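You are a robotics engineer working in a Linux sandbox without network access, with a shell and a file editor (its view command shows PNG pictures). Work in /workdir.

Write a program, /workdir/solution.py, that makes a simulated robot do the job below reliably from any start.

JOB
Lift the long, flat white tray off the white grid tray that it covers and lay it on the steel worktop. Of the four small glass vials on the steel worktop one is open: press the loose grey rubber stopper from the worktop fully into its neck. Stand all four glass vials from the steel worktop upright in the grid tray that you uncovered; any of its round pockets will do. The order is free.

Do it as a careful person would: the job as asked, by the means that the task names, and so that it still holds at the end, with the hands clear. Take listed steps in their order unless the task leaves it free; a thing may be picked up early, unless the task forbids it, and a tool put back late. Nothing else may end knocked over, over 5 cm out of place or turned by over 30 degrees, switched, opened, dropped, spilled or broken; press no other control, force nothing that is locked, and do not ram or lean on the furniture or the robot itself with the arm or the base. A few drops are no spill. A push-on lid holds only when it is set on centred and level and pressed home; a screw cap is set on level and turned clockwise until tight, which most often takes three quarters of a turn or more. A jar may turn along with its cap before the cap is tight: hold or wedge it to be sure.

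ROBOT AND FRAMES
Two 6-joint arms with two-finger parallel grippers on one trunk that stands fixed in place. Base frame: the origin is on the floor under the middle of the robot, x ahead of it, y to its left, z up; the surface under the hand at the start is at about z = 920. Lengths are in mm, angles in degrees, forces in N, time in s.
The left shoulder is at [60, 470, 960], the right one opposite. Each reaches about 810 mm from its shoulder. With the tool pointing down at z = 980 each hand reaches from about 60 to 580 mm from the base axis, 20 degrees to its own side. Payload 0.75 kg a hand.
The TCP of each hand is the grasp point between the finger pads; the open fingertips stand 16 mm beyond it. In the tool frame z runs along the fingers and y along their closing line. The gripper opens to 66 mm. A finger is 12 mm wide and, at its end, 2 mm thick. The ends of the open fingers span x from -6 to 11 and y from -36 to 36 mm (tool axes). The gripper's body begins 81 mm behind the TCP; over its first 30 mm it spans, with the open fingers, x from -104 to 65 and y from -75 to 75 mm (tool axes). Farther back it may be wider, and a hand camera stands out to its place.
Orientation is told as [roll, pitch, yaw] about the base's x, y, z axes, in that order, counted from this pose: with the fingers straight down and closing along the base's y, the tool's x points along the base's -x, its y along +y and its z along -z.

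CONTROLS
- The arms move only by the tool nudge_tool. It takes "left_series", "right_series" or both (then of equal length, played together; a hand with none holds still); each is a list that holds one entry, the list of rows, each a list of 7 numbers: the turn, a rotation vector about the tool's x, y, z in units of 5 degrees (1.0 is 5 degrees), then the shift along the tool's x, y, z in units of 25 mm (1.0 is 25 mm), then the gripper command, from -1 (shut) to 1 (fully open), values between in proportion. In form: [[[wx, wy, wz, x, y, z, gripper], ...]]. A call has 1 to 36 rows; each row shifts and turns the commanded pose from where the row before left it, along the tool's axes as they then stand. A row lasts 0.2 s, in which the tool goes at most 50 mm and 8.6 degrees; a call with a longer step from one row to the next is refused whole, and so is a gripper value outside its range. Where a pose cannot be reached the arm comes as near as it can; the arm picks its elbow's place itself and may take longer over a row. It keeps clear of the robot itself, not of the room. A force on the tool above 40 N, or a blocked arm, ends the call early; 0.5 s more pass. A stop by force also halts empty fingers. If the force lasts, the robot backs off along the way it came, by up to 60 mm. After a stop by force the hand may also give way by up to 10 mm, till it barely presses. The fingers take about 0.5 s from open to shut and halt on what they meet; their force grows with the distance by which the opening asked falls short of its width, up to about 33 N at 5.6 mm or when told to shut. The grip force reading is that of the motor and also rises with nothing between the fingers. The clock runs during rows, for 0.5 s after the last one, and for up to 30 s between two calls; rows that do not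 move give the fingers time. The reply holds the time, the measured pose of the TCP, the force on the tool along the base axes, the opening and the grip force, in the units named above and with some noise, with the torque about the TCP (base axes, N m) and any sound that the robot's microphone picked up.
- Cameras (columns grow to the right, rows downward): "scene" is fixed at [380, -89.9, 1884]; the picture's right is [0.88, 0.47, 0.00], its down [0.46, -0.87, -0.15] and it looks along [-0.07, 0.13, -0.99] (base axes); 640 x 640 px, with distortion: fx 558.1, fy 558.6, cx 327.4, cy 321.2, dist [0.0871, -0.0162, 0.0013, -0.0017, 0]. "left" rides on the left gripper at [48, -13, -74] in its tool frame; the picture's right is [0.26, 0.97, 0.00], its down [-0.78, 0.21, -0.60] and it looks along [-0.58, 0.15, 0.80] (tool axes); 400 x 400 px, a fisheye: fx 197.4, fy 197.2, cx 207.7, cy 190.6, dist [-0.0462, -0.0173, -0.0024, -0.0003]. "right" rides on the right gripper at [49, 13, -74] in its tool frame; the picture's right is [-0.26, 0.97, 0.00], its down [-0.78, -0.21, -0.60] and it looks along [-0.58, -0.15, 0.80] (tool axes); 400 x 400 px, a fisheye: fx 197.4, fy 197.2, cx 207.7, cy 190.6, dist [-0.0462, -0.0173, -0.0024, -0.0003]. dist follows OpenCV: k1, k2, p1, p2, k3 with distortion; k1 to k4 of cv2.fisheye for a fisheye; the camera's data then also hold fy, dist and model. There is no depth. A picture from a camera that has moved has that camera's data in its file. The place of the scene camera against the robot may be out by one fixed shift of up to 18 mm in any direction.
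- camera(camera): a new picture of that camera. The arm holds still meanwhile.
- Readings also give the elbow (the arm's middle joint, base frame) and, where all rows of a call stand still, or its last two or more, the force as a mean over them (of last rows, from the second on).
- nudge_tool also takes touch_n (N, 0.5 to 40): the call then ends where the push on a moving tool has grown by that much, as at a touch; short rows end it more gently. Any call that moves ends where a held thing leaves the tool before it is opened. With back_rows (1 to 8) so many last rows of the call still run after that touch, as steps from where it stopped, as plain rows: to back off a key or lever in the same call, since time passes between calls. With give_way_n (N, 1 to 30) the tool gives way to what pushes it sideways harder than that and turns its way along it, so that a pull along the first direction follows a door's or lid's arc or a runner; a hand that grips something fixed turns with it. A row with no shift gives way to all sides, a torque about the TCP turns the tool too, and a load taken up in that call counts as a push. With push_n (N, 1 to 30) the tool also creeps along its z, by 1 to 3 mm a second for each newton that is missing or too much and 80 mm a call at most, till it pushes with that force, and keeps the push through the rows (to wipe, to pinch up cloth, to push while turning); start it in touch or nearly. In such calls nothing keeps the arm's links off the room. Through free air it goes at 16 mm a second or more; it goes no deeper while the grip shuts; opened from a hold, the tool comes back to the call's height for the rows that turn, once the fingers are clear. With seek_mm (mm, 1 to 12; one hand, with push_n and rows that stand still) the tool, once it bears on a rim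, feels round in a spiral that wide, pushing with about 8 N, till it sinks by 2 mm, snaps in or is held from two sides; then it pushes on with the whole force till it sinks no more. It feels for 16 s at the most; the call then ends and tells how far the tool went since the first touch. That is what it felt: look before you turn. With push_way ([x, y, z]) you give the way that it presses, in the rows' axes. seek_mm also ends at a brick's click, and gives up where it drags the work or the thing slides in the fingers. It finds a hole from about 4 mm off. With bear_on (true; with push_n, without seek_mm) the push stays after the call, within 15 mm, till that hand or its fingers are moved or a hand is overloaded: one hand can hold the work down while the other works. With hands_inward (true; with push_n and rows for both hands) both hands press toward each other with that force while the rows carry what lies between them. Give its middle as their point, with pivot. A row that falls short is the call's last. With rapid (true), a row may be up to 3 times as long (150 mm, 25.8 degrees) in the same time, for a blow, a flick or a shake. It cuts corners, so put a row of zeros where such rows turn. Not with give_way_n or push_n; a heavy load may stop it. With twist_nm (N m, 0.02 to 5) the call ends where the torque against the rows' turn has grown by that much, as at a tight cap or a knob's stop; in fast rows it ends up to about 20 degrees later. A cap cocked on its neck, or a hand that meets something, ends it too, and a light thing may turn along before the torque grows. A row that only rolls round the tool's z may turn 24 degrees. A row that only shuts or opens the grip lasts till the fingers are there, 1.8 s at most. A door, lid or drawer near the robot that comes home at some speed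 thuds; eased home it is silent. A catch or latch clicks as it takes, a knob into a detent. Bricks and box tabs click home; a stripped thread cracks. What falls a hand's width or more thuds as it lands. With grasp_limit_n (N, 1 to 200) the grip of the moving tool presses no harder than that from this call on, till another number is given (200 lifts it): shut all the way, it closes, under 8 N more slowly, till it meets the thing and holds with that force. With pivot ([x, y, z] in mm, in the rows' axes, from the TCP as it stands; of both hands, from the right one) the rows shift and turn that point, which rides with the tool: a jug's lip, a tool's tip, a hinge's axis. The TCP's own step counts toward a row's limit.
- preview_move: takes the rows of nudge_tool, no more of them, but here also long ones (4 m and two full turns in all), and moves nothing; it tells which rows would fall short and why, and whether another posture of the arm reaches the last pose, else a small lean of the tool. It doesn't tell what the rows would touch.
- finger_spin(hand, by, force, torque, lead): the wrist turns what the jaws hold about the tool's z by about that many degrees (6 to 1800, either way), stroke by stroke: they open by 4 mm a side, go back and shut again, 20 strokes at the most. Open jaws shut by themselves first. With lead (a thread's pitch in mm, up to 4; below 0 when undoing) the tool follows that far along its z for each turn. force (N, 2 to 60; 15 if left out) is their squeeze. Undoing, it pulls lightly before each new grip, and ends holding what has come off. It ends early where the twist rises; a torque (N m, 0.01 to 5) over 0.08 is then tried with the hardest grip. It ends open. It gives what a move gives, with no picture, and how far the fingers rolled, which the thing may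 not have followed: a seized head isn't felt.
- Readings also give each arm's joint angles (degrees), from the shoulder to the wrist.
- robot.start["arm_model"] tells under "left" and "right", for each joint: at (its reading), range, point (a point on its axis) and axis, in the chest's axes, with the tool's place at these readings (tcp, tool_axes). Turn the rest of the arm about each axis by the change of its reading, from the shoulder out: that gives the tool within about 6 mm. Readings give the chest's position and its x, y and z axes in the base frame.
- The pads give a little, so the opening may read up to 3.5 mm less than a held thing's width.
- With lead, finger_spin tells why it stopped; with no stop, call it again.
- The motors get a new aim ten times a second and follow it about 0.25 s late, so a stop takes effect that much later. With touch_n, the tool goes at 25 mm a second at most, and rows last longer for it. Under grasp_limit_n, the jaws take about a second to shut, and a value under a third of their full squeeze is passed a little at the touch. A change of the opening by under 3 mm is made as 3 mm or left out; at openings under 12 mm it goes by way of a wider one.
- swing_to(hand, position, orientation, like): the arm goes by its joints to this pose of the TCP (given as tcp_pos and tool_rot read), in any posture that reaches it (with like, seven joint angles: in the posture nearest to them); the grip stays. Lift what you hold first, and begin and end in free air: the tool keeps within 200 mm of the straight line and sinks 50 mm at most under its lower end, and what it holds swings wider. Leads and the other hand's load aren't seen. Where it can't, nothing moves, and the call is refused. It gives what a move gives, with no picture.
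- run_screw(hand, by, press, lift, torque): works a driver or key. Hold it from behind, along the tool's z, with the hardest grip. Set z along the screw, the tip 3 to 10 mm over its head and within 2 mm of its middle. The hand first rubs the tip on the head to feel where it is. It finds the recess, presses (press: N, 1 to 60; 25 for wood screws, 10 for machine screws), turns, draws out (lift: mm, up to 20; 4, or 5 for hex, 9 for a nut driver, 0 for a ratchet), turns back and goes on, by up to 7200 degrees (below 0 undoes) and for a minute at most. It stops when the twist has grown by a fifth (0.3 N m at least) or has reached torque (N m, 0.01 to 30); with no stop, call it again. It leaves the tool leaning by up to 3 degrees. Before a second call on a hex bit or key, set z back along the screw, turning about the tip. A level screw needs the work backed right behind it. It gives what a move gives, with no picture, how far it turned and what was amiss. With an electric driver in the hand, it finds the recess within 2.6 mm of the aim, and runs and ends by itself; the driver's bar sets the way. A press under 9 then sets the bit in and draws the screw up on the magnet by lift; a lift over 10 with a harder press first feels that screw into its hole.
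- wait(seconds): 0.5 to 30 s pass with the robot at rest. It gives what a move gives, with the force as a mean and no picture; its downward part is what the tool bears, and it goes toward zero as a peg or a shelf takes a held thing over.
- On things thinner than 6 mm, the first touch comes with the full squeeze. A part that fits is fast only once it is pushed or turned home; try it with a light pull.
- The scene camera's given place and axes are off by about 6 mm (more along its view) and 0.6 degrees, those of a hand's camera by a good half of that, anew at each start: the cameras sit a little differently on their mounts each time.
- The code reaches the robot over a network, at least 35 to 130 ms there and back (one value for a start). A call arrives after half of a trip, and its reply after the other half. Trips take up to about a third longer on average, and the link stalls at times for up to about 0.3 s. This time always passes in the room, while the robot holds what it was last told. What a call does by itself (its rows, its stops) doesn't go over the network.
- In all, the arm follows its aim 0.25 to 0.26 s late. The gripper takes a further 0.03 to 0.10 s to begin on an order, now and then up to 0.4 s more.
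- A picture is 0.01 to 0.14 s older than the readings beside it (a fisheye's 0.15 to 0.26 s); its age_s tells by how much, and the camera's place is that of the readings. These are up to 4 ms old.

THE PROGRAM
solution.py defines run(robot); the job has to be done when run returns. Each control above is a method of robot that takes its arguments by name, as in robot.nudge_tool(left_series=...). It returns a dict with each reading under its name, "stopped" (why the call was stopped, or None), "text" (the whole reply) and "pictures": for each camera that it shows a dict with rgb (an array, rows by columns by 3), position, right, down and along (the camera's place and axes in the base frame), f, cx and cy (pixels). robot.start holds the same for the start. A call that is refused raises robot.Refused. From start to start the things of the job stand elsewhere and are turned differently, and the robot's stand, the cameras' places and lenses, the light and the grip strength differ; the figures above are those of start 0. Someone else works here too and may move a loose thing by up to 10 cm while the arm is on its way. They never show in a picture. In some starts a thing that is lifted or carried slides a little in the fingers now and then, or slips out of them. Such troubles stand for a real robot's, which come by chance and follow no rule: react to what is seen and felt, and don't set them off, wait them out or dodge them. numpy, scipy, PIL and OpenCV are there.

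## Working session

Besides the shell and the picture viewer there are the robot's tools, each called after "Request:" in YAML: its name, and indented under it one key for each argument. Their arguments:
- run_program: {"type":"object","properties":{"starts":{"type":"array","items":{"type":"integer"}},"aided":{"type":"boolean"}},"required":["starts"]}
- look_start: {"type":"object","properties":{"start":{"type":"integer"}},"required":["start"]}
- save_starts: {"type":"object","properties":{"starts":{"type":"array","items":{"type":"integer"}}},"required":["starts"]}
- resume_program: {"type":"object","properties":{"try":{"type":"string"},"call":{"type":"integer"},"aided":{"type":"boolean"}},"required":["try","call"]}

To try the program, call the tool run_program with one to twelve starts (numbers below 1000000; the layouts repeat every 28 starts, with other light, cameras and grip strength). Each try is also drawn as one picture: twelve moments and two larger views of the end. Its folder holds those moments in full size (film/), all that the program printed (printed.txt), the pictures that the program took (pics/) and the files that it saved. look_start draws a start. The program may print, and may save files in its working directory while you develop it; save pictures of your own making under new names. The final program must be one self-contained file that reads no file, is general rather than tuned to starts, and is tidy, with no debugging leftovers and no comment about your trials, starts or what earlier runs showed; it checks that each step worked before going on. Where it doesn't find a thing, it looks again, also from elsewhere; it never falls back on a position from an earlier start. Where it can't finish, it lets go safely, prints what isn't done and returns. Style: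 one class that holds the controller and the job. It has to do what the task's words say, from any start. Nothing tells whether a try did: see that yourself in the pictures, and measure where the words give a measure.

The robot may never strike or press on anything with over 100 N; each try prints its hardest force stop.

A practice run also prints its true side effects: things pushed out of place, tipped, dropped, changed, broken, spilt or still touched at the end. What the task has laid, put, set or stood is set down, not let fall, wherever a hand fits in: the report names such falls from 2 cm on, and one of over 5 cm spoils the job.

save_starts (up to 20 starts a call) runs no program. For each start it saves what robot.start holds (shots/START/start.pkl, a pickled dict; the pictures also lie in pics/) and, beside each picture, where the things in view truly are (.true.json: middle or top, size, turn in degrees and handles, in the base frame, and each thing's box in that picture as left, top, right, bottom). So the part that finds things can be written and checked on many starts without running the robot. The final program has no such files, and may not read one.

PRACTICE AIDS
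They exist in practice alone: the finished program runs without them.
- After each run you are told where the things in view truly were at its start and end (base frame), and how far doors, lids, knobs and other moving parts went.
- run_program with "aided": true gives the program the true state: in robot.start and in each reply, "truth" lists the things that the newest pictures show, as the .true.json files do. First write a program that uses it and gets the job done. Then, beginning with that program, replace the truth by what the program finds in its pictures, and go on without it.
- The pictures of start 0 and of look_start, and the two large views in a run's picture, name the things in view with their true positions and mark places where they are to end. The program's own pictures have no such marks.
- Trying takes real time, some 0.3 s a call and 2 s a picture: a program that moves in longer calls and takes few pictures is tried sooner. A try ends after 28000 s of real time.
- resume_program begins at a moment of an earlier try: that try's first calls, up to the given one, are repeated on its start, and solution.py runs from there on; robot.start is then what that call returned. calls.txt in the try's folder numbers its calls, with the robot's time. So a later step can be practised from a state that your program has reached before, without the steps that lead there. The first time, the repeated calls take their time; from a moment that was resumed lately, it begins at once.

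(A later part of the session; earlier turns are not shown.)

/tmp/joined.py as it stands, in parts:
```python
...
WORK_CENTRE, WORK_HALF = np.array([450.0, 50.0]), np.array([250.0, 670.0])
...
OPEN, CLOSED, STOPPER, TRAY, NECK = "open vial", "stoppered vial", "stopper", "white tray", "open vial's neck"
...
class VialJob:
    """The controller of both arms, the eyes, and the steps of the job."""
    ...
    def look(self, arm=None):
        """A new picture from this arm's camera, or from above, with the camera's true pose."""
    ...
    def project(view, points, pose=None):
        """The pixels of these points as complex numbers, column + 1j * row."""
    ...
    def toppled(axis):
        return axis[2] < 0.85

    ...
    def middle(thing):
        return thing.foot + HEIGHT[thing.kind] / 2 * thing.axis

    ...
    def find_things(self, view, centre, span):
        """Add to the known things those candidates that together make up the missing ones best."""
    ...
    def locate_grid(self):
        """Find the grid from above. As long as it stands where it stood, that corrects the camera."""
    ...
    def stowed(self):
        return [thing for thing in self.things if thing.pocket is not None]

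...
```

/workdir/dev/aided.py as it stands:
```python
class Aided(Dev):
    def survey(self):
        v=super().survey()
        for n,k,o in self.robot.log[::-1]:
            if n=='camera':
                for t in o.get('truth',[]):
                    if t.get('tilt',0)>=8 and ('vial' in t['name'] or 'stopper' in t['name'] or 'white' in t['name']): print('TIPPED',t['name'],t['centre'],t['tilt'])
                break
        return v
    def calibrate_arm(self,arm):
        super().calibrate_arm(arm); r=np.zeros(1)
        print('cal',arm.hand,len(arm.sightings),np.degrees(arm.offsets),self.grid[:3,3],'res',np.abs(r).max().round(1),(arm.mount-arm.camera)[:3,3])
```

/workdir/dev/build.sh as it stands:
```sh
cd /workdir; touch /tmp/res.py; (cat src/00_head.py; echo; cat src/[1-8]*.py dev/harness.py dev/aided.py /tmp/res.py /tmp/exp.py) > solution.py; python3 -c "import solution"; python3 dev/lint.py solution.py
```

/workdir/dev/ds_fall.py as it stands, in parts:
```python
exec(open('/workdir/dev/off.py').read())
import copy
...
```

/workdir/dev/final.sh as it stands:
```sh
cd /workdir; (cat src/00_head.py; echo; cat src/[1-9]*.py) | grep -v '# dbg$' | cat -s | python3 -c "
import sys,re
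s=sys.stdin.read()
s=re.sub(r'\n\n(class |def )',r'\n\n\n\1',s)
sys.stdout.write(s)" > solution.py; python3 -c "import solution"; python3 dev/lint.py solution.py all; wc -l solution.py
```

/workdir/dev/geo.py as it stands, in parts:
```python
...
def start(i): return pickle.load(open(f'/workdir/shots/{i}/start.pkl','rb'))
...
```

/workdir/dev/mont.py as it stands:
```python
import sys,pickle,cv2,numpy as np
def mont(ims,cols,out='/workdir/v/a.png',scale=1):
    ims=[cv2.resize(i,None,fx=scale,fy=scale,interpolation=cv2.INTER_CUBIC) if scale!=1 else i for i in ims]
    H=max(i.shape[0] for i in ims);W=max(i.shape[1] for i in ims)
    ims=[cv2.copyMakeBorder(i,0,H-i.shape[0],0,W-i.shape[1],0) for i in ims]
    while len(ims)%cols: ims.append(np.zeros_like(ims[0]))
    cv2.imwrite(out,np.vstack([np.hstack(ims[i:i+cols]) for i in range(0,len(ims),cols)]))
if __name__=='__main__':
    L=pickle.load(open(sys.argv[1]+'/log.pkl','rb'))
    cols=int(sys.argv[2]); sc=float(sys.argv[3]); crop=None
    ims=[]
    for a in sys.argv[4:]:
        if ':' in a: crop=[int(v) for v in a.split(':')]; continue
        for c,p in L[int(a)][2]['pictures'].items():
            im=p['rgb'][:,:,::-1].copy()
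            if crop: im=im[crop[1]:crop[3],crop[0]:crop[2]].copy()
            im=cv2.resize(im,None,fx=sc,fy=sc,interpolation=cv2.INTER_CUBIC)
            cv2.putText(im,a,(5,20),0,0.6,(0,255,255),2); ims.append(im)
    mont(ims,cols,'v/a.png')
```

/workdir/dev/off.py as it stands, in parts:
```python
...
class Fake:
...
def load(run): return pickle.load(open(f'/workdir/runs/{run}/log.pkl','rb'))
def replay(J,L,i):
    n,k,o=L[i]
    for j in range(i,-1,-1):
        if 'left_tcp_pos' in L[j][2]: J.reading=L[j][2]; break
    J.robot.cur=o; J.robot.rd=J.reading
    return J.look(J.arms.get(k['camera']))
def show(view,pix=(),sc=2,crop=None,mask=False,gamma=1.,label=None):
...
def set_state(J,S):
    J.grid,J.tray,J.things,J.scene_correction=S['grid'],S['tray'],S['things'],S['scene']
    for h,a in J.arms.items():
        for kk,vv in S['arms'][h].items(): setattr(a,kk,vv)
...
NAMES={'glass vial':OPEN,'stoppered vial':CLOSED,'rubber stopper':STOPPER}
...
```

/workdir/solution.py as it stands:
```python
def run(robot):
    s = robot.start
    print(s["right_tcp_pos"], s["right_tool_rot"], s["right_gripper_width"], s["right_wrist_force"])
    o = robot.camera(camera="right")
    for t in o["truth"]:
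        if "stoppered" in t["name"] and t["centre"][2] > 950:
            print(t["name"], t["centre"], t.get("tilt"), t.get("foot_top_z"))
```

```bash
cd /workdir; sh dev/final.sh; cat /tmp/o0 /tmp/o1; cat /tmp/exp_rec.py
```

```text
1507 solution.py
101 101
026_start14:63 grid [ 530.   50.] mid [ 597. -103.] ax [-0.86  0.51] gap 30.0 near 157.0 [[array([ 590.,  410.]), array([ 590.,  330.]), array([ 570.,  230.]), array([ 510., -130.])], [array([ 510., -170.]), array([ 570., -210.]), array([ 570., -130.]), array([ 430., -310.])]] 24.1
035_start23:205 grid [ 430.  100.] mid [395. -31.] ax [ 0.96 -0.27] gap 15.0 near 86.0 [[array([ 490.,  400.]), array([ 530.,  460.]), array([410., -80.]), array([ 470.,  280.])], [array([ 370., -260.]), array([ 450., -260.]), array([ 330., -200.]), array([ 410., -200.])]] 29.6
100 102
class Dropper(Aided):
    drop_at=None; drops=0
    def stow(self,vial,plan):
        self.armed=self.drops<3 and self.rng.random()<0.8
        try: return super().stow(vial,plan)
        finally: self.armed=False; self.drop_at=None
    def hover(self,arm,pose,height):
        if arm.load and getattr(self,'armed',0):
            self.armed=False; self.drops+=1; self.drop_at=self.rng.choice([0.01,self.rng.uniform(2,25),self.rng.uniform(25,110),self.rng.uniform(25,110)]); print('DROP',round(self.drop_at))
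        return super().hover(arm,pose,height)
    def send(self,arm,aims,grips=None,**o):
        if self.drop_at is not None and len(aims)>8:
            feet=np.array([self.apply(self.forward(arm,q)[0],arm.load.foot) for q in aims])
            d=np.linalg.norm((feet-feet[-1])[:,:2],axis=1)
            k=max(3,min(int(np.argmax(d<=self.drop_at)),len(aims)-2)); self.drop_at=None
            grips=[arm.opening]*k+[28.]*(len(aims)-k)
        return super().send(arm,aims,grips,**o)
def experiment(robot):
    import sys,io,contextlib
    class Tee(io.StringIO):
        def write(s,t): return super().write(t if t in('\n',' ') or not s.getvalue().endswith('\n') else '%d '%(len(robot.log)-1)+t)
    buf=Tee(); buf.write('\n')
    J=Dropper(robot); J.rng=np.random.default_rng(int(abs(robot.start['left_tcp_pos'][0])*1000)+1)
    try:
        with contextlib.redirect_stdout(buf): J.work()
    finally:
        open('out.txt','w').write(buf.getvalue()); seen=set()
        for l in buf.getvalue().split('\n'):
            b=l.partition(' ')[2]
            if b.startswith(('Setback','STOPPED','TIPPED g','TIPPED s','Not done','LOST','GRID','DROP','stood')) and b[:50] not in seen and 'limit at 40' not in b: seen.add(b[:50]); print(l[:80])
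```

```bash
cd /workdir; sed -e 's/self.drops<3 and self.rng.random()<0.8/self.drops<2 and np.linalg.norm((vial.foot-self.pocket_floor(plan.pocket))[:2])>110/' -e "s/self.drop_at=self.rng.choice.*; print('DROP',round(self.drop_at))/self.drop_at=self.rng.uniform(70,max(71,np.linalg.norm((pose-self.where(arm))[:2,3]))); print('DROP',round(self.drop_at),'from',round(self.apply(self.where(arm),arm.load.foot)[2]-920))/" /tmp/exp_rec.py > /tmp/exp_rec2.py; cp /tmp/exp_rec2.py /tmp/exp.py; : > /tmp/res.py; sh dev/build.sh
```

```text
(no output)
```

Request:
run_program:
  starts: [1078,518,513,512,523,527]
  aided: true

```text
start 1078: the program ran to its end; ended at 873 s after 401 calls; force stops 0; side effects: spare vial tipped; picture: runs/062_start1078/film.png
truly, at the start (base frame, mm): flat white tray middle [530.0, 50.0, 957.0], turned -90.0 degrees; steel worktop top [527.0, 197.0, 920.0], turned -90.0 degrees; glass vial middle [567.0, -298.0, 944.0], turned 68.0 degrees; side grid tray middle [530.0, 50.0, 934.0], turned -90.0 degrees; stoppered vial middle [630.0, 250.0, 944.0], turned -90.0 degrees; stoppered vial middle [620.0, -150.0, 944.0], turned -90.0 degrees; stoppered vial middle [460.0, -250.0, 944.0], turned -90.0 degrees; rubber stopper middle [460.0, -250.0, 966.0], turned -90.0 degrees; rubber stopper middle [430.0, -150.0, 925.0], turned -90.0 degrees; rubber stopper middle [620.0, -150.0, 966.0], turned -90.0 degrees; doser plunger middle [625.0, 750.0, 1138.0], slid to -0.0 (shut 0.0, open 20.0); digital scale middle [480.0, 970.0, 929.0], turned -90.0 degrees
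truly, at the end (base frame, mm): flat white tray middle [459.0, 369.0, 929.0], turned -91.0 degrees; steel worktop top [527.0, 197.0, 920.0], turned -90.0 degrees; glass vial middle [509.0, -129.0, 931.0], turned 34.0 degrees; side grid tray middle [531.0, 51.0, 934.0], turned -90.0 degrees; stoppered vial middle [532.0, 131.0, 956.0], turned -103.0 degrees; stoppered vial middle [494.0, -30.0, 956.0], turned -71.0 degrees; stoppered vial middle [570.0, -30.0, 956.0], turned -81.0 degrees; rubber stopper middle [430.0, -150.0, 925.0], turned -90.0 degrees; rubber stopper middle [494.0, -30.0, 978.0], turned -71.0 degrees; rubber stopper middle [532.0, 131.0, 978.0], turned -103.0 degrees
truly, parts that move: doser plunger slides from 0 (shut) to 20 (open) mm: -0 at the start, -0 to -0 on the way, -0 at the end; lane stop peg slides from 0 (shut) to 25 (open) mm: 0 at the start, 0 to 0 on the way, 0 at the end; infeed switch turns from 0 (shut) to 60 (open) degrees: 0 at the start, 0 to 0 on the way, 0 at the end; main switch turns from 0 (shut) to 60 (open) degrees: 60 at the start, 60 to 60 on the way, 60 at the end
118 DROP 87 from 43
119 Setback: the open vial is not in the fingers
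125 TIPPED glass vial [537.0, -103.0, 931.0] 94
162 TIPPED glass vial [509.0, -129.0, 931.0] 94
175 Setback: the open vial is not where it was
206 DROP 107 from 44
207 Setback: the stoppered vial is not in the fingers
401 Not done: only 3 of the four vials stand in the grid
401 Not done: the stopper is not pressed home

start 518: the program ran to its end; ended at 1284 s after 589 calls; force stops 0; side effects: spare vial tipped; spare vial was dropped, not set down; glass vial was let fall 5 cm into its place; picture: runs/062_start518/film.png
truly, at the start (base frame, mm): flat white tray middle [530.0, 50.0, 957.0], turned -90.0 degrees; steel worktop top [526.0, 197.0, 920.0], turned -90.0 degrees; glass vial middle [567.0, -298.0, 944.0], turned 68.0 degrees; side grid tray middle [530.0, 50.0, 934.0], turned -90.0 degrees; stoppered vial middle [630.0, 250.0, 944.0], turned -90.0 degrees; stoppered vial middle [620.0, -150.0, 944.0], turned -90.0 degrees; stoppered vial middle [460.0, -250.0, 944.0], turned -90.0 degrees; rubber stopper middle [460.0, -250.0, 966.0], turned -90.0 degrees; rubber stopper middle [430.0, -150.0, 925.0], turned -90.0 degrees; rubber stopper middle [620.0, -150.0, 966.0], turned -90.0 degrees; doser plunger middle [625.0, 750.0, 1138.0], slid to -0.0 (shut 0.0, open 20.0); digital scale middle [480.0, 970.0, 929.0], turned -90.0 degrees
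truly, at the end (base frame, mm): flat white tray middle [460.0, 369.0, 929.0], turned -91.0 degrees; steel worktop top [526.0, 197.0, 920.0], turned -90.0 degrees; glass vial middle [577.0, -252.0, 931.0], turned -71.0 degrees; side grid tray middle [530.0, 50.0, 934.0], turned -90.0 degrees; stoppered vial middle [530.0, 131.0, 956.0], turned -104.0 degrees; stoppered vial middle [457.0, -32.0, 956.0], turned -109.0 degrees; stoppered vial middle [530.0, -32.0, 956.0], turned -73.0 degrees; rubber stopper middle [430.0, -150.0, 925.0], turned -90.0 degrees; rubber stopper middle [457.0, -32.0, 978.0], turned -109.0 degrees; rubber stopper middle [530.0, 131.0, 978.0], turned -104.0 degrees
truly, parts that move: doser plunger slides from 0 (shut) to 20 (open) mm: -0 at the start, -0 to -0 on the way, -0 at the end; lane stop peg slides from 0 (shut) to 25 (open) mm: 0 at the start, 0 to 0 on the way, 0 at the end; infeed switch turns from 0 (shut) to 60 (open) degrees: 0 at the start, 0 to 0 on the way, 0 at the end; main switch turns from 0 (shut) to 60 (open) degrees: 60 at the start, 60 to 60 on the way, 60 at the end; outfeed switch turns from 0 (shut) to 60 (open) degrees: 0 at the start, 0 to 0 on the way, 0 at the end; fill button slides from 0 (shut) to 4 (open) mm: -0 at the start, -0 to -0 on the way, -0 at the end
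120 DROP 187 from 41
121 Setback: the open vial is not in the fingers
128 TIPPED glass vial [577.0, -252.0, 931.0] 94
146 DROP 93 from 42
147 Setback: the stoppered vial is not in the fingers
153 TIPPED stoppered vial [583.0, -92.0, 931.0] 93
190 TIPPED stoppered vial [510.0, -166.0, 931.0] 93
398 Setback: no loose open vial was found
589 Not done: only 3 of the four vials stand in the grid
589 Not done: the stopper is not pressed home

start 513: the program ran to its end; ended at 1176 s after 575 calls; force stops 0; side effects: none; picture: runs/062_start513/film.png
truly, at the start (base frame, mm): flat white tray middle [430.0, 50.0, 957.0], turned -90.0 degrees; steel worktop top [426.0, 197.0, 920.0], turned -90.0 degrees; glass vial middle [503.0, -263.0, 944.0], turned -6.0 degrees; side grid tray middle [430.0, 50.0, 934.0], turned -90.0 degrees; stoppered vial middle [530.0, 250.0, 944.0], turned -90.0 degrees; stoppered vial middle [520.0, -150.0, 944.0], turned -90.0 degrees; stoppered vial middle [360.0, -250.0, 944.0], turned -90.0 degrees; rubber stopper middle [360.0, -250.0, 966.0], turned -90.0 degrees; rubber stopper middle [330.0, -150.0, 925.0], turned -90.0 degrees; rubber stopper middle [520.0, -150.0, 966.0], turned -90.0 degrees; rubber stopper middle [530.0, 250.0, 966.0], turned -90.0 degrees
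truly, at the end (base frame, mm): flat white tray middle [358.0, 370.0, 929.0], turned -90.0 degrees; steel worktop top [426.0, 197.0, 920.0], turned -90.0 degrees; glass vial middle [357.0, -31.0, 956.0], turned -148.0 degrees; side grid tray middle [430.0, 50.0, 934.0], turned -90.0 degrees; stoppered vial middle [465.0, 131.0, 956.0], turned -106.0 degrees; stoppered vial middle [430.0, -31.0, 956.0], turned -75.0 degrees; stoppered vial middle [503.0, -32.0, 956.0], turned -82.0 degrees; rubber stopper middle [357.0, -31.0, 978.0], turned -83.0 degrees; rubber stopper middle [465.0, 131.0, 978.0], turned -106.0 degrees; rubber stopper middle [430.0, -31.0, 978.0], turned -75.0 degrees
truly, parts that move: lane stop peg slides from 0 (shut) to 25 (open) mm: 0 at the start, 0 to 0 on the way, 0 at the end; infeed switch turns from 0 (shut) to 60 (open) degrees: 0 at the start, 0 to 0 on the way, 0 at the end; main switch turns from 0 (shut) to 60 (open) degrees: 60 at the start, 60 to 60 on the way, 60 at the end
106 Setback: the open vial is not where it was
133 DROP 311 from 39
134 Setback: the open vial is not in the fingers
140 TIPPED glass vial [530.0, -301.0, 931.0] 95
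182 TIPPED glass vial [530.0, -307.0, 931.0] 95
243 DROP 156 from 42
251 TIPPED glass vial [471.0, -169.0, 931.0] 94
292 TIPPED glass vial [531.0, -311.0, 931.0] 95

start 512: the program ran to its end; ended at 1072 s after 555 calls; force stops 0; side effects: none; picture: runs/062_start512/film.png
truly, at the start (base frame, mm): flat white tray middle [430.0, 150.0, 957.0], turned -90.0 degrees; steel worktop top [426.0, 297.0, 920.0], turned -90.0 degrees; glass vial middle [449.0, -41.0, 944.0], turned 58.0 degrees; side grid tray middle [430.0, 150.0, 934.0], turned -90.0 degrees; stoppered vial middle [530.0, 350.0, 944.0], turned -90.0 degrees; stoppered vial middle [520.0, -50.0, 944.0], turned -90.0 degrees; stoppered vial middle [360.0, -150.0, 944.0], turned -90.0 degrees; rubber stopper middle [360.0, -150.0, 966.0], turned -90.0 degrees; rubber stopper middle [330.0, -50.0, 925.0], turned -90.0 degrees; rubber stopper middle [520.0, -50.0, 966.0], turned -90.0 degrees; rubber stopper middle [530.0, 350.0, 966.0], turned -90.0 degrees
truly, at the end (base frame, mm): flat white tray middle [362.0, 470.0, 929.0], turned -90.0 degrees; steel worktop top [426.0, 297.0, 920.0], turned -90.0 degrees; glass vial middle [431.0, 230.0, 956.0], turned -165.0 degrees; side grid tray middle [430.0, 150.0, 934.0], turned -90.0 degrees; stoppered vial middle [502.0, 231.0, 956.0], turned -103.0 degrees; stoppered vial middle [357.0, 68.0, 956.0], turned -71.0 degrees; stoppered vial middle [430.0, 68.0, 956.0], turned -100.0 degrees; rubber stopper middle [357.0, 68.0, 978.0], turned -71.0 degrees; rubber stopper middle [431.0, 230.0, 978.0], turned -60.0 degrees; rubber stopper middle [430.0, 68.0, 978.0], turned -100.0 degrees; steel dish middle [330.0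, -510.0, 929.0], turned -90.0 degrees; rubber stopper middle [502.0, 231.0, 978.0], turned -103.0 degrees
truly, parts that move: lane stop peg slides from 0 (shut) to 25 (open) mm: 0 at the start, 0 to 0 on the way, 0 at the end; infeed switch turns from 0 (shut) to 60 (open) degrees: 0 at the start, 0 to 0 on the way, 0 at the end; outfeed switch turns from 0 (shut) to 60 (open) degrees: 0 at the start, 0 to 0 on the way, 0 at the end; doser plunger slides from 0 (shut) to 20 (open) mm: -0 at the start, -0 to -0 on the way, -0 at the end
119 DROP 91 from 40
120 Setback: the open vial is not in the fingers
127 TIPPED glass vial [446.0, 5.0, 931.0] 94
165 TIPPED glass vial [430.0, -206.0, 931.0] 95
171 Setback: the open vial is not where it was
231 DROP 83 from 39
239 TIPPED glass vial [404.0, -11.0, 931.0] 95
283 TIPPED glass vial [533.0, 510.0, 931.0] 95

start 523: the program ran to its end; ended at 1079 s after 594 calls; force stops 0; side effects: none; picture: runs/062_start523/film.png
truly, at the start (base frame, mm): flat white tray middle [480.0, 0.0, 957.0], turned -90.0 degrees; steel worktop top [477.0, 147.0, 920.0], turned -90.0 degrees; glass vial middle [426.0, -201.0, 944.0], turned 1.0 degrees; side grid tray middle [480.0, 0.0, 934.0], turned -90.0 degrees; stoppered vial middle [580.0, 200.0, 944.0], turned -90.0 degrees; stoppered vial middle [570.0, -200.0, 944.0], turned -90.0 degrees; stoppered vial middle [410.0, -300.0, 944.0], turned -90.0 degrees; rubber stopper middle [380.0, -200.0, 925.0], turned -90.0 degrees; rubber stopper middle [410.0, -300.0, 966.0], turned -90.0 degrees; rubber stopper middle [570.0, -200.0, 966.0], turned -90.0 degrees; rubber stopper middle [580.0, 200.0, 966.0], turned -90.0 degrees
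truly, at the end (base frame, mm): flat white tray middle [409.0, 320.0, 929.0], turned -90.0 degrees; steel worktop top [477.0, 147.0, 920.0], turned -90.0 degrees; glass vial middle [406.0, -81.0, 956.0], turned 166.0 degrees; side grid tray middle [480.0, 0.0, 934.0], turned -90.0 degrees; stoppered vial middle [479.0, 81.0, 956.0], turned -106.0 degrees; stoppered vial middle [479.0, -82.0, 956.0], turned -73.0 degrees; stoppered vial middle [408.0, -16.0, 956.0], turned -63.0 degrees; rubber stopper middle [406.0, -81.0, 978.0], turned -82.0 degrees; rubber stopper middle [408.0, -16.0, 978.0], turned -63.0 degrees; rubber stopper middle [479.0, -82.0, 978.0], turned -73.0 degrees; rubber stopper middle [479.0, 81.0, 978.0], turned -106.0 degrees
truly, parts that move: lane stop peg slides from 0 (shut) to 25 (open) mm: 0 at the start, 0 to 0 on the way, 0 at the end; infeed switch turns from 0 (shut) to 60 (open) degrees: 0 at the start, 0 to 0 on the way, 0 at the end; main switch turns from 0 (shut) to 60 (open) degrees: 60 at the start, 60 to 60 on the way, 60 at the end; fill button slides from 0 (shut) to 4 (open) mm: -0 at the start, -0 to -0 on the way, -0 at the end
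116 Setback: the open vial is not where it was
141 DROP 179 from 61
142 Setback: the open vial is not in the fingers
149 TIPPED glass vial [441.0, -244.0, 931.0] 95
187 TIPPED glass vial [480.0, -359.0, 931.0] 95
249 DROP 143 from 41
257 TIPPED glass vial [475.0, -231.0, 931.0] 94
295 TIPPED glass vial [480.0, -360.0, 931.0] 94

start 527: the program ran to its end; ended at 1070 s after 570 calls; force stops 0; side effects: flat white tray was let fall 4 cm into its place; picture: runs/062_start527/film.png
truly, at the start (base frame, mm): flat white tray middle [430.0, 100.0, 957.0], turned -90.0 degrees; steel worktop top [426.0, 247.0, 920.0], turned -90.0 degrees; glass vial middle [381.0, -109.0, 944.0], turned -166.0 degrees; side grid tray middle [430.0, 100.0, 934.0], turned -90.0 degrees; stoppered vial middle [530.0, 300.0, 944.0], turned -90.0 degrees; stoppered vial middle [520.0, -100.0, 944.0], turned -90.0 degrees; stoppered vial middle [360.0, -200.0, 944.0], turned -90.0 degrees; rubber stopper middle [360.0, -200.0, 966.0], turned -90.0 degrees; rubber stopper middle [330.0, -100.0, 925.0], turned -90.0 degrees; rubber stopper middle [520.0, -100.0, 966.0], turned -90.0 degrees; rubber stopper middle [530.0, 300.0, 966.0], turned -90.0 degrees
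truly, at the end (base frame, mm): flat white tray middle [355.0, 404.0, 929.0], turned -92.0 degrees; steel worktop top [426.0, 247.0, 920.0], turned -90.0 degrees; glass vial middle [358.0, 19.0, 956.0], turned -59.0 degrees; side grid tray middle [430.0, 100.0, 934.0], turned -90.0 degrees; stoppered vial middle [503.0, 180.0, 956.0], turned -102.0 degrees; stoppered vial middle [429.0, 18.0, 956.0], turned -75.0 degrees; stoppered vial middle [502.0, 18.0, 956.0], turned -93.0 degrees; rubber stopper middle [358.0, 19.0, 978.0], turned -84.0 degrees; rubber stopper middle [429.0, 18.0, 978.0], turned -75.0 degrees; rubber stopper middle [503.0, 180.0, 978.0], turned -102.0 degrees; steel dish middle [330.0, -560.0, 929.0], turned -90.0 degrees
truly, parts that move: lane stop peg slides from 0 (shut) to 25 (open) mm: 0 at the start, 0 to 0 on the way, 0 at the end; infeed switch turns from 0 (shut) to 60 (open) degrees: 0 at the start, 0 to 0 on the way, 0 at the end; main switch turns from 0 (shut) to 60 (open) degrees: 60 at the start, 60 to 60 on the way, 60 at the end; fill button slides from 0 (shut) to 4 (open) mm: -0 at the start, -0 to -0 on the way, -0 at the end; outfeed switch turns from 0 (shut) to 60 (open) degrees: 0 at the start, 0 to 0 on the way, 0 at the end
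51 STOPPED 51 stopped in row 26 (left hand): the held thing left the tool; the c
52 Setback: the arm was stopped on its way
110 DROP 72 from 38
111 Setback: the open vial is not in the fingers
117 TIPPED glass vial [398.0, -33.0, 931.0] 94
158 TIPPED glass vial [445.0, -241.0, 931.0] 95
239 DROP 158 from 60
246 TIPPED glass vial [429.0, -120.0, 931.0] 94
285 TIPPED glass vial [409.0, -119.0, 931.0] 94
```

```bash
cd /workdir; grep -E 'survey|Setback|inspect|right |measured|TIPPED' runs/062_start1078/out.txt | awk '$1>=118' | cut -c1-200 | grep -v TIPPED | head -50; echo; grep -E 'survey|Setback|inspect|right ' runs/062_start518/out.txt | awk '$1>=118' | cut -c1-200 | head -24
```

```text
119 Setback: the open vial is not in the fingers
125 survey stopper 432,-151 0.85; stoppered 629,252 0.84; stoppered 464,-251 0.83; stoppered 622,-149 0.81; open vial 521,-120 0.60 L12;
130 inspect [ 521.15 -119.83  932.47] [ 0.72  0.69 -0.05] (array([ 521.54, -118.82,  932.47]), array([ 0.72,  0.69, -0.05]), np.float64(0.59))
130 right open vial [ 521.54 -118.82  932.47] [ 0.72  0.69 -0.05] right 160 [ 0.14  0.35 -0.93] [ 0.31 -0.22 -0.93]
134 measured open vial [ 0.6  1.4  0. ] 0.51
137 measured open vial [-0.6  0.   0.2] 0.47
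162 survey stopper 432,-151 0.84; stoppered 629,252 0.84; stoppered 464,-251 0.82; stoppered 623,-149 0.82; open vial 507,-122 0.50;
162 stow open vial [ 507.4  -122.    920.22] right 0 26
165 measured open vial [-0.2  2.4  0. ] 0.12
168 measured open vial [-1.   1.4 -0.2] 0.11
175 measured open vial [ 0.8  0.8  0.2] 0.12
175 Setback: the open vial is not where it was
180 survey stopper 432,-151 0.85; stoppered 629,252 0.84; stoppered 464,-251 0.83; stoppered 623,-149 0.82; open vial 500,-108 0.59 L12;
185 inspect [ 499.52 -107.88  932.47] [ 0.44 -0.9  -0.05] (array([ 499.12, -107.69,  932.47]), array([ 0.44, -0.9 , -0.05]), np.float64(0.46))
185 Setback: the open vial is not where it was
187 survey stopper 432,-151 0.85; stoppered 629,252 0.84; stoppered 464,-251 0.83; stoppered 623,-149 0.82;
187 stow stoppered vial [ 622.8  -148.8   920.22] right 6 41
190 measured stoppered vial [-1.4 -0.4  0. ] 0.94
193 measured stoppered vial [ 0.  0.  0.] 0.86
198 measured stoppered vial [ 0.   0.2 -0.2] 0.75
207 Setback: the stoppered vial is not in the fingers
213 survey stopper 432,-151 0.84; stoppered 594,-125 0.84; stoppered 629,252 0.84; stoppered 464,-251 0.82;
213 stow stoppered vial [ 593.8  -124.8   920.22] right 6 38
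216 measured stoppered vial [-1.2 -0.4  0. ] 0.93
219 measured stoppered vial [ 0.  -0.2  0. ] 0.94
227 measured stoppered vial [-0.2  0.   0. ] 0.8
260 survey stopper 432,-151 0.85; stoppered 629,252 0.84; stoppered 464,-251 0.82;
263 measured stoppered vial [ 1.8 -0.8  0. ] 0.93
266 measured stoppered vial [-0.2  0.2  0.4] 0.93
276 measured stoppered vial [-0.2  0.   0. ] 0.76
310 survey stopper 432,-151 0.85; stoppered 464,-251 0.82;
310 stow stoppered vial [ 463.8  -251.    920.22] right 18 52
313 measured stoppered vial [-2.6  0.8  0. ] 0.95
316 measured stoppered vial [-0.2  0.   0. ] 0.94
322 measured stoppered vial [ 0.  0.  0.] 0.8
354 survey stopper 430,-151 0.85; open vial 458,-31 0.70 L12;
359 inspect [457.76 -30.92 932.22] [ 0.  0.  1.] (array([ 462.3 ,    3.52,  944.47]), array([-0.5 , -0.56,  0.66]), np.float64(0.5))
359 right open vial [ 462.3     3.52  944.47] [-0.5  -0.56  0.66] right -36 [ 0.23  0.25 -0.94] [-0.34 -0.34 -0.87]
362 measured open vial [-2.2  0.6  0. ] 0.35
362 Setback: the open vial is not where it was
366 survey stopper 430,-151 0.85; open vial 458,-31 0.70 L12;
371 inspect [457.76 -30.72 932.22] [ 0.  0.  1.] (array([466.07, -26.48, 944.47]), array([-0.61, -0.44,  0.66]), np.float64(0.47))
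371 Setback: the open vial is not where it was
373 survey stopper 430,-151 0.85; open vial 456,-30 0.70 L28;
378 inspect [456.35 -29.68 948.22] [ 0.  0.  1.] (array([467.96, -25.92, 944.47]), array([-0.64, -0.4 ,  0.66]), np.float64(0.47))
378 Setback: the open vial is not where it was
380 survey stopper 430,-151 0.85; open vial 458,-31 0.55 L12;
385 inspect [457.76 -30.72 932.22] [ 0.  0.  1.] (array([466.27, -26.28, 944.47]), array([-0.61, -0.44,  0.66]), np.float64(0.47))
385 Setback: the open vial is not where it was
387 survey stopper 430,-151 0.85; open vial 457,-59 0.58 L40;

121 Setback: the open vial is not in the fingers
128 survey stopper 431,-150 0.86; stoppered 630,252 0.86; stoppered 462,-252 0.84; stoppered 622,-149 0.82;
128 stow stoppered vial [ 621.8  -149.2   919.82] right 6 40
147 Setback: the stoppered vial is not in the fingers
153 survey stoppered 630,252 0.86; stopper 431,-150 0.85; stoppered 462,-251 0.85; stoppered 565,-104 0.61 L12;
158 inspect [ 565.38 -104.17  932.08] [ 0.81  0.59 -0.05] (array([ 564.04, -103.38,  932.08]), array([ 0.85,  0.53, -0.05]), np.float64(0.56))
158 right stoppered vial [ 564.04 -103.38  932.08] [ 0.85  0.53 -0.05] right 132 [ 0.49  0.3  -0.82] [ 0.29 -0.5  -0.82]
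190 survey stoppered 630,252 0.87; stopper 431,-150 0.85; stoppered 462,-251 0.84; open vial 499,-145 0.77 L12;
195 inspect [ 499.43 -144.96  932.08] [ 0.5  -0.86 -0.05] (array([ 499.23, -144.16,  932.08]), array([ 0.5 , -0.86, -0.05]), np.float64(0.78))
195 right open vial [ 499.23 -144.16  932.08] [ 0.5  -0.86 -0.05] right -38 [-0.29  0.5  -0.82] [ 0.85  0.   -0.53]
231 survey stoppered 630,252 0.86; stopper 431,-150 0.86; stoppered 462,-251 0.84; stoppered 509,-170 0.82;
231 stow stoppered vial [ 509.4  -169.8   919.82] right 0 27
281 survey stoppered 630,252 0.87; stopper 431,-150 0.85; stoppered 462,-251 0.84;
329 survey stopper 431,-150 0.86; stoppered 462,-251 0.84;
329 stow stoppered vial [ 461.6  -251.4   919.82] right 12 43
373 survey stopper 431,-150 0.86;
398 Setback: no loose open vial was found
400 survey stopper 431,-150 0.86;
425 Setback: no loose open vial was found
427 survey stopper 431,-150 0.85;
452 Setback: no loose open vial was found
454 survey stopper 431,-150 0.85;
479 Setback: no loose open vial was found
481 survey stopper 431,-150 0.85;
```

```bash
cd /workdir; cat > /tmp/t4.py <<'E'
exec(open('/workdir/dev/off.py').read())
ims=[]
for run,idx in (('062_start1078',[125,130,162,165,180,185]),('062_start518',[128,153,190,195,373,384])):
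    L=load(run); J=VialJob(Fake(L[0][2]))
    for i in idx:
        while L[i][0]!='camera' or ('Setback' in L[i][2]['by']) : i-=1
        set_state(J,L[i][2]['state']); v=replay(J,L,i)
        T=[t for t in L[i][2]['truth'] if t['name']=='glass vial']
        c=np.array(T[0]['centre']) if T else c
        p=J.project(v,c); r=50 if v.arm is None else 100
        ims.append(show(v,[],sc=300/(2*r),crop=(p.real-r,p.imag-r,p.real+r,p.imag+r),label=f'{i}'))
mont(ims,6)
E
python3 /tmp/t4.py
```

```text
(no output)
```

View /workdir/v/a.png

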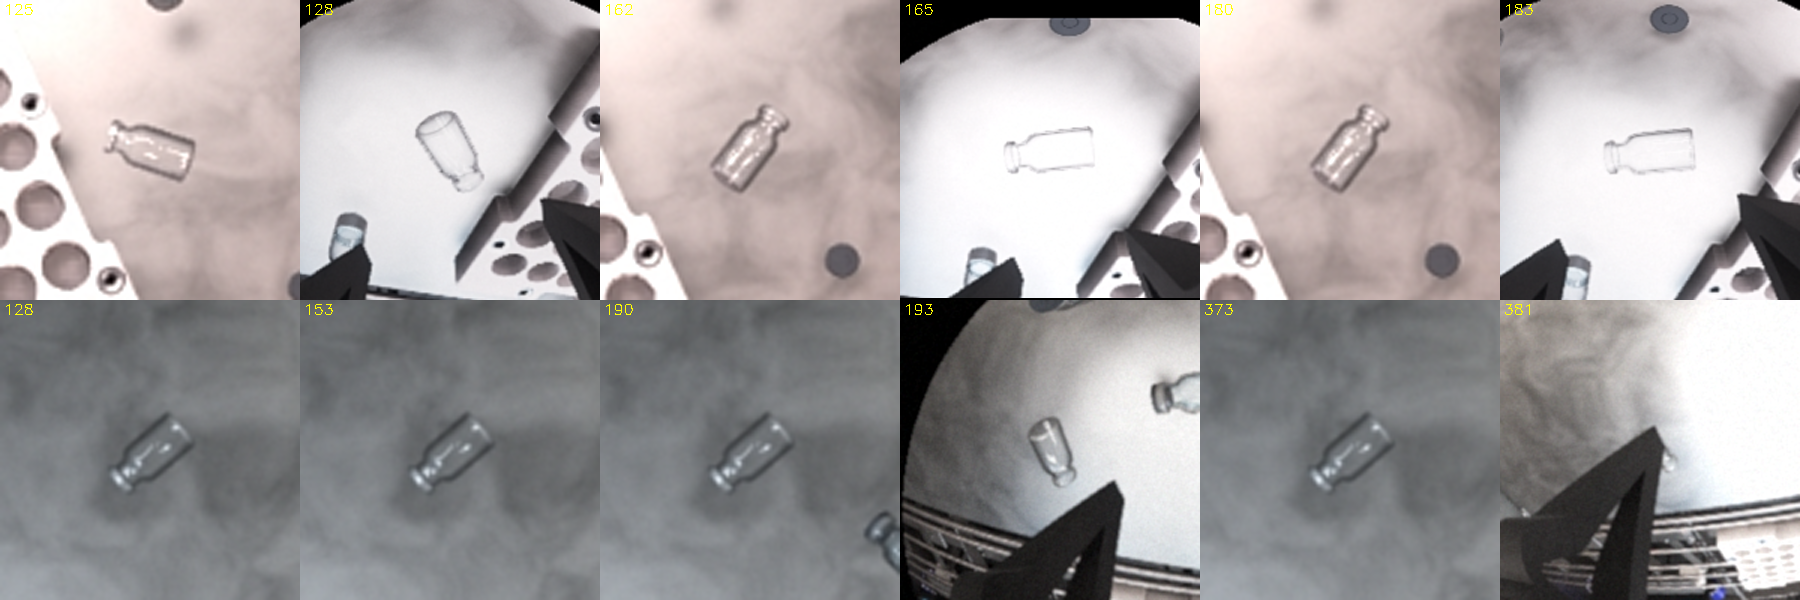

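```bash
cd /workdir; cat > /tmp/mk.py <<'E'
exec(open('/workdir/dev/off.py').read())
S=[];H=[]
for f in sorted(glob.glob('/workdir/runs/0[4-6]*/log.pkl')):
    run=f.split('/')[-2]
    try: L=load(run)
    except Exception as e: continue
    bare=None; seen=set()
    for i,(n,k,o) in enumerate(L):
        if n!='camera' or 'state' not in o or 'truth' not in o: continue
        T=o['truth']; by=o['by'][-1]
        if by=='locate_grid':
            tray=[t for t in T if 'white' in t['name']]
            if o['state']['grid'] is None or (tray and tray[0]['centre'][2]>935): continue
            if bare is None: bare=i
            vs=[t for t in T if 'vial' in t['name']]
            key=tuple(sorted(tuple(np.round(np.array(t['centre'])/6)) for t in vs))
            if key in seen: continue
            seen.add(key)
            odd=[t for t in vs if t.get('tilt',0)>=8]
            if odd or (len(seen)%3==0):
                S.append(dict(run=run,i=i,pic=o['pictures']['scene'],bare=L[bare][2]['pictures']['scene'],state=o['state'],T=T,odd=odd))
        elif k['camera']!='scene' and by in('inspect','remeasure'):
            odd=[t for t in T if 'vial' in t['name'] and t.get('tilt',0)>=8]
            if odd:
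                rd=next(L[j][2] for j in range(i,-1,-1) if 'left_tcp_pos' in L[j][2])
                H.append(dict(run=run,i=i,by=by,cam=k['camera'],pic=o['pictures'][k['camera']],state=o['state'],T=T,odd=odd,rd={a:b for a,b in rd.items() if a not in('pictures','truth')},start=L[0][2]))
pickle.dump((S,H),open('/tmp/fall.pkl','wb'))
import collections
print(len(S),collections.Counter((t['name'],t['tilt']>85,t['centre'][2]<935) for s in S for t in s['odd']),sum(not s['odd'] for s in S))
print(len(H),collections.Counter((h['by'],t['name'],t['centre'][2]<935) for h in H for t in h['odd']))
print(S[-1]['odd'])
E
python3 /tmp/mk.py
```

```text
129 Counter({('glass vial', True, True): 69, ('stoppered vial', True, True): 12, ('glass vial', False, False): 4, ('stoppered vial', False, False): 2}) 49
393 Counter({('remeasure', 'glass vial', True): 223, ('remeasure', 'stoppered vial', True): 105, ('inspect', 'glass vial', True): 51, ('remeasure', 'stoppered vial', False): 35, ('remeasure', 'glass vial', False): 28, ('inspect', 'stoppered vial', False): 15, ('inspect', 'stoppered vial', True): 6, ('inspect', 'glass vial', False): 2})
[]
```

```bash
cd /workdir; cat > /tmp/ev.py <<'E'
exec(open('/workdir/dev/off.py').read())
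import copy
S,H=pickle.load(open('/tmp/fall.pkl','rb'))
def prep(s):
    J=VialJob(Fake(start(0))); set_state(J,copy.deepcopy(s['state']))
    J.robot.cur={'pictures':{'scene':s['bare']}}; J.bare_view=J.look(); J.bare_view.grid=J.grid
    J.robot.cur={'pictures':{'scene':s['pic']}}; v=J.locate_grid(); v.grid=J.grid
    inp=[t for t in s['T'] if 'vial' in t['name'] and abs(t['centre'][2]-956)<2 and t.get('tilt',0)<8]
    J.things=[t for t in J.stowed() if any(np.linalg.norm(t.foot[:2]-u['centre'][:2])<5 for u in inp)]
    J.setbacks=1
    J.stoppered=None if any(t['name']=='rubber stopper' and t['centre'][2]<927 for t in s['T']) or any(t.kind==OPEN for t in J.things) or any(t['name']=='glass vial' and t not in inp for t in s['T']) else True
    return J,v
def judge(s,J,v):
    J.find_things(v,WORK_CENTRE,WORK_HALF); found=[t for t in J.things if t.pocket is None]; bad=[]; sc=[]
    for t in s['T']:
        if 'vial' not in t['name'] or any(np.linalg.norm(u.foot[:2]-t['centre'][:2])<5 for u in J.stowed()): continue
        m=[u for u in found if np.linalg.norm((J.middle(u)-t['centre'])[:2])<14]
        ly=t.get('tilt',0)>30
        if not m: bad.append(f"missed {t['name']} {t['centre']} {t.get('tilt')}")
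        else:
            u=m[0]; found=[w for w in found if w is not u]
            if u.kind!=NAMES[t['name']] or J.toppled(u.axis)!=ly or np.linalg.norm((J.middle(u)-t['centre'])[:2])>7: bad.append(f"wrong {t['name']} {t['centre']} {t.get('tilt')} as {u.kind} {J.middle(u)} L{u.level:.0f} {u.axis[2]:.1f} {u.score:.2f}")
            elif ly: sc.append(u.score)
    bad+=[f'false {u.kind} {J.middle(u)} L{u.level:.0f} {u.axis[2]:.1f} {u.score:.2f}' for u in found if u.kind!=STOPPER]
    return bad,sc
if __name__=='__main__':
    part=int(sys.argv[1]); n=0; SC=[]
    for k,s in enumerate(S):
        if k%2!=part: continue
        import io,contextlib
        with contextlib.redirect_stdout(io.StringIO()): J,v=prep(s)
        bad,sc=judge(s,J,v); SC+=sc
        if bad: n+=1; print(k,s['run'],s['i'],*bad,sep=' | ')
    print('bad',n,'scores',np.percentile(SC,[0,10,25,50,90]))
E
cat > /tmp/two.sh <<'E'
OMP_NUM_THREADS=1 python3 $1 0 $2 $3 > /tmp/o0 2>&1 & OMP_NUM_THREADS=1 python3 $1 1 $2 $3 > /tmp/o1 2>&1; wait; cat /tmp/o0 /tmp/o1
E
time sh /tmp/two.sh /tmp/ev.py
```

```text
Traceback (most recent call last):
  File "/tmp/ev.py", line 32, in <module>
    bad,sc=judge(s,J,v); SC+=sc
           ~~~~~^^^^^^^
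  File "/tmp/ev.py", line 14, in judge
    J.find_things(v,WORK_CENTRE,WORK_HALF); found=[t for t in J.things if t.pocket is None]; bad=[]; sc=[]
    ~~~~~~~~~~~~~^^^^^^^^^^^^^^^^^^^^^^^^^
  File "/tmp/joined.py", line 780, in find_things
    sets += [chosen + [new] for chosen in sets if all(apart(new, old) for old in self.things + chosen)
                                                  ~~~^^^^^^^^^^^^^^^^^^^^^^^^^^^^^^^^^^^^^^^^^^^^^^^^^
  File "/tmp/joined.py", line 780, in <genexpr>
    sets += [chosen + [new] for chosen in sets if all(apart(new, old) for old in self.things + chosen)
                                                      ~~~~~^^^^^^^^^^
  File "/tmp/joined.py", line 773, in apart
    one, other = (thing.foot + np.outer([0, 0.5, 1], HEIGHT[thing.kind] * thing.axis) for thing in pair)
    ^^^^^^^^^^
  File "/tmp/joined.py", line 773, in <genexpr>
    one, other = (thing.foot + np.outer([0, 0.5, 1], HEIGHT[thing.kind] * thing.axis) for thing in pair)
                                                                          ^^^^^^^^^^
AttributeError: 'types.SimpleNamespace' object has no attribute 'axis'
Traceback (most recent call last):
  File "/tmp/ev.py", line 32, in <module>
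    bad,sc=judge(s,J,v); SC+=sc
           ~~~~~^^^^^^^
  File "/tmp/ev.py", line 14, in judge
    J.find_things(v,WORK_CENTRE,WORK_HALF); found=[t for t in J.things if t.pocket is None]; bad=[]; sc=[]
    ~~~~~~~~~~~~~^^^^^^^^^^^^^^^^^^^^^^^^^
  File "/tmp/joined.py", line 780, in find_things
    sets += [chosen + [new] for chosen in sets if all(apart(new, old) for old in self.things + chosen)
                                                  ~~~^^^^^^^^^^^^^^^^^^^^^^^^^^^^^^^^^^^^^^^^^^^^^^^^^
  File "/tmp/joined.py", line 780, in <genexpr>
    sets += [chosen + [new] for chosen in sets if all(apart(new, old) for old in self.things + chosen)
                                                      ~~~~~^^^^^^^^^^
  File "/tmp/joined.py", line 773, in apart
    one, other = (thing.foot + np.outer([0, 0.5, 1], HEIGHT[thing.kind] * thing.axis) for thing in pair)
    ^^^^^^^^^^
  File "/tmp/joined.py", line 773, in <genexpr>
    one, other = (thing.foot + np.outer([0, 0.5, 1], HEIGHT[thing.kind] * thing.axis) for thing in pair)
                                                                          ^^^^^^^^^^
AttributeError: 'types.SimpleNamespace' object has no attribute 'axis'
real	0m13.707s
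user	0m13.994s
sys	0m3.812s
```

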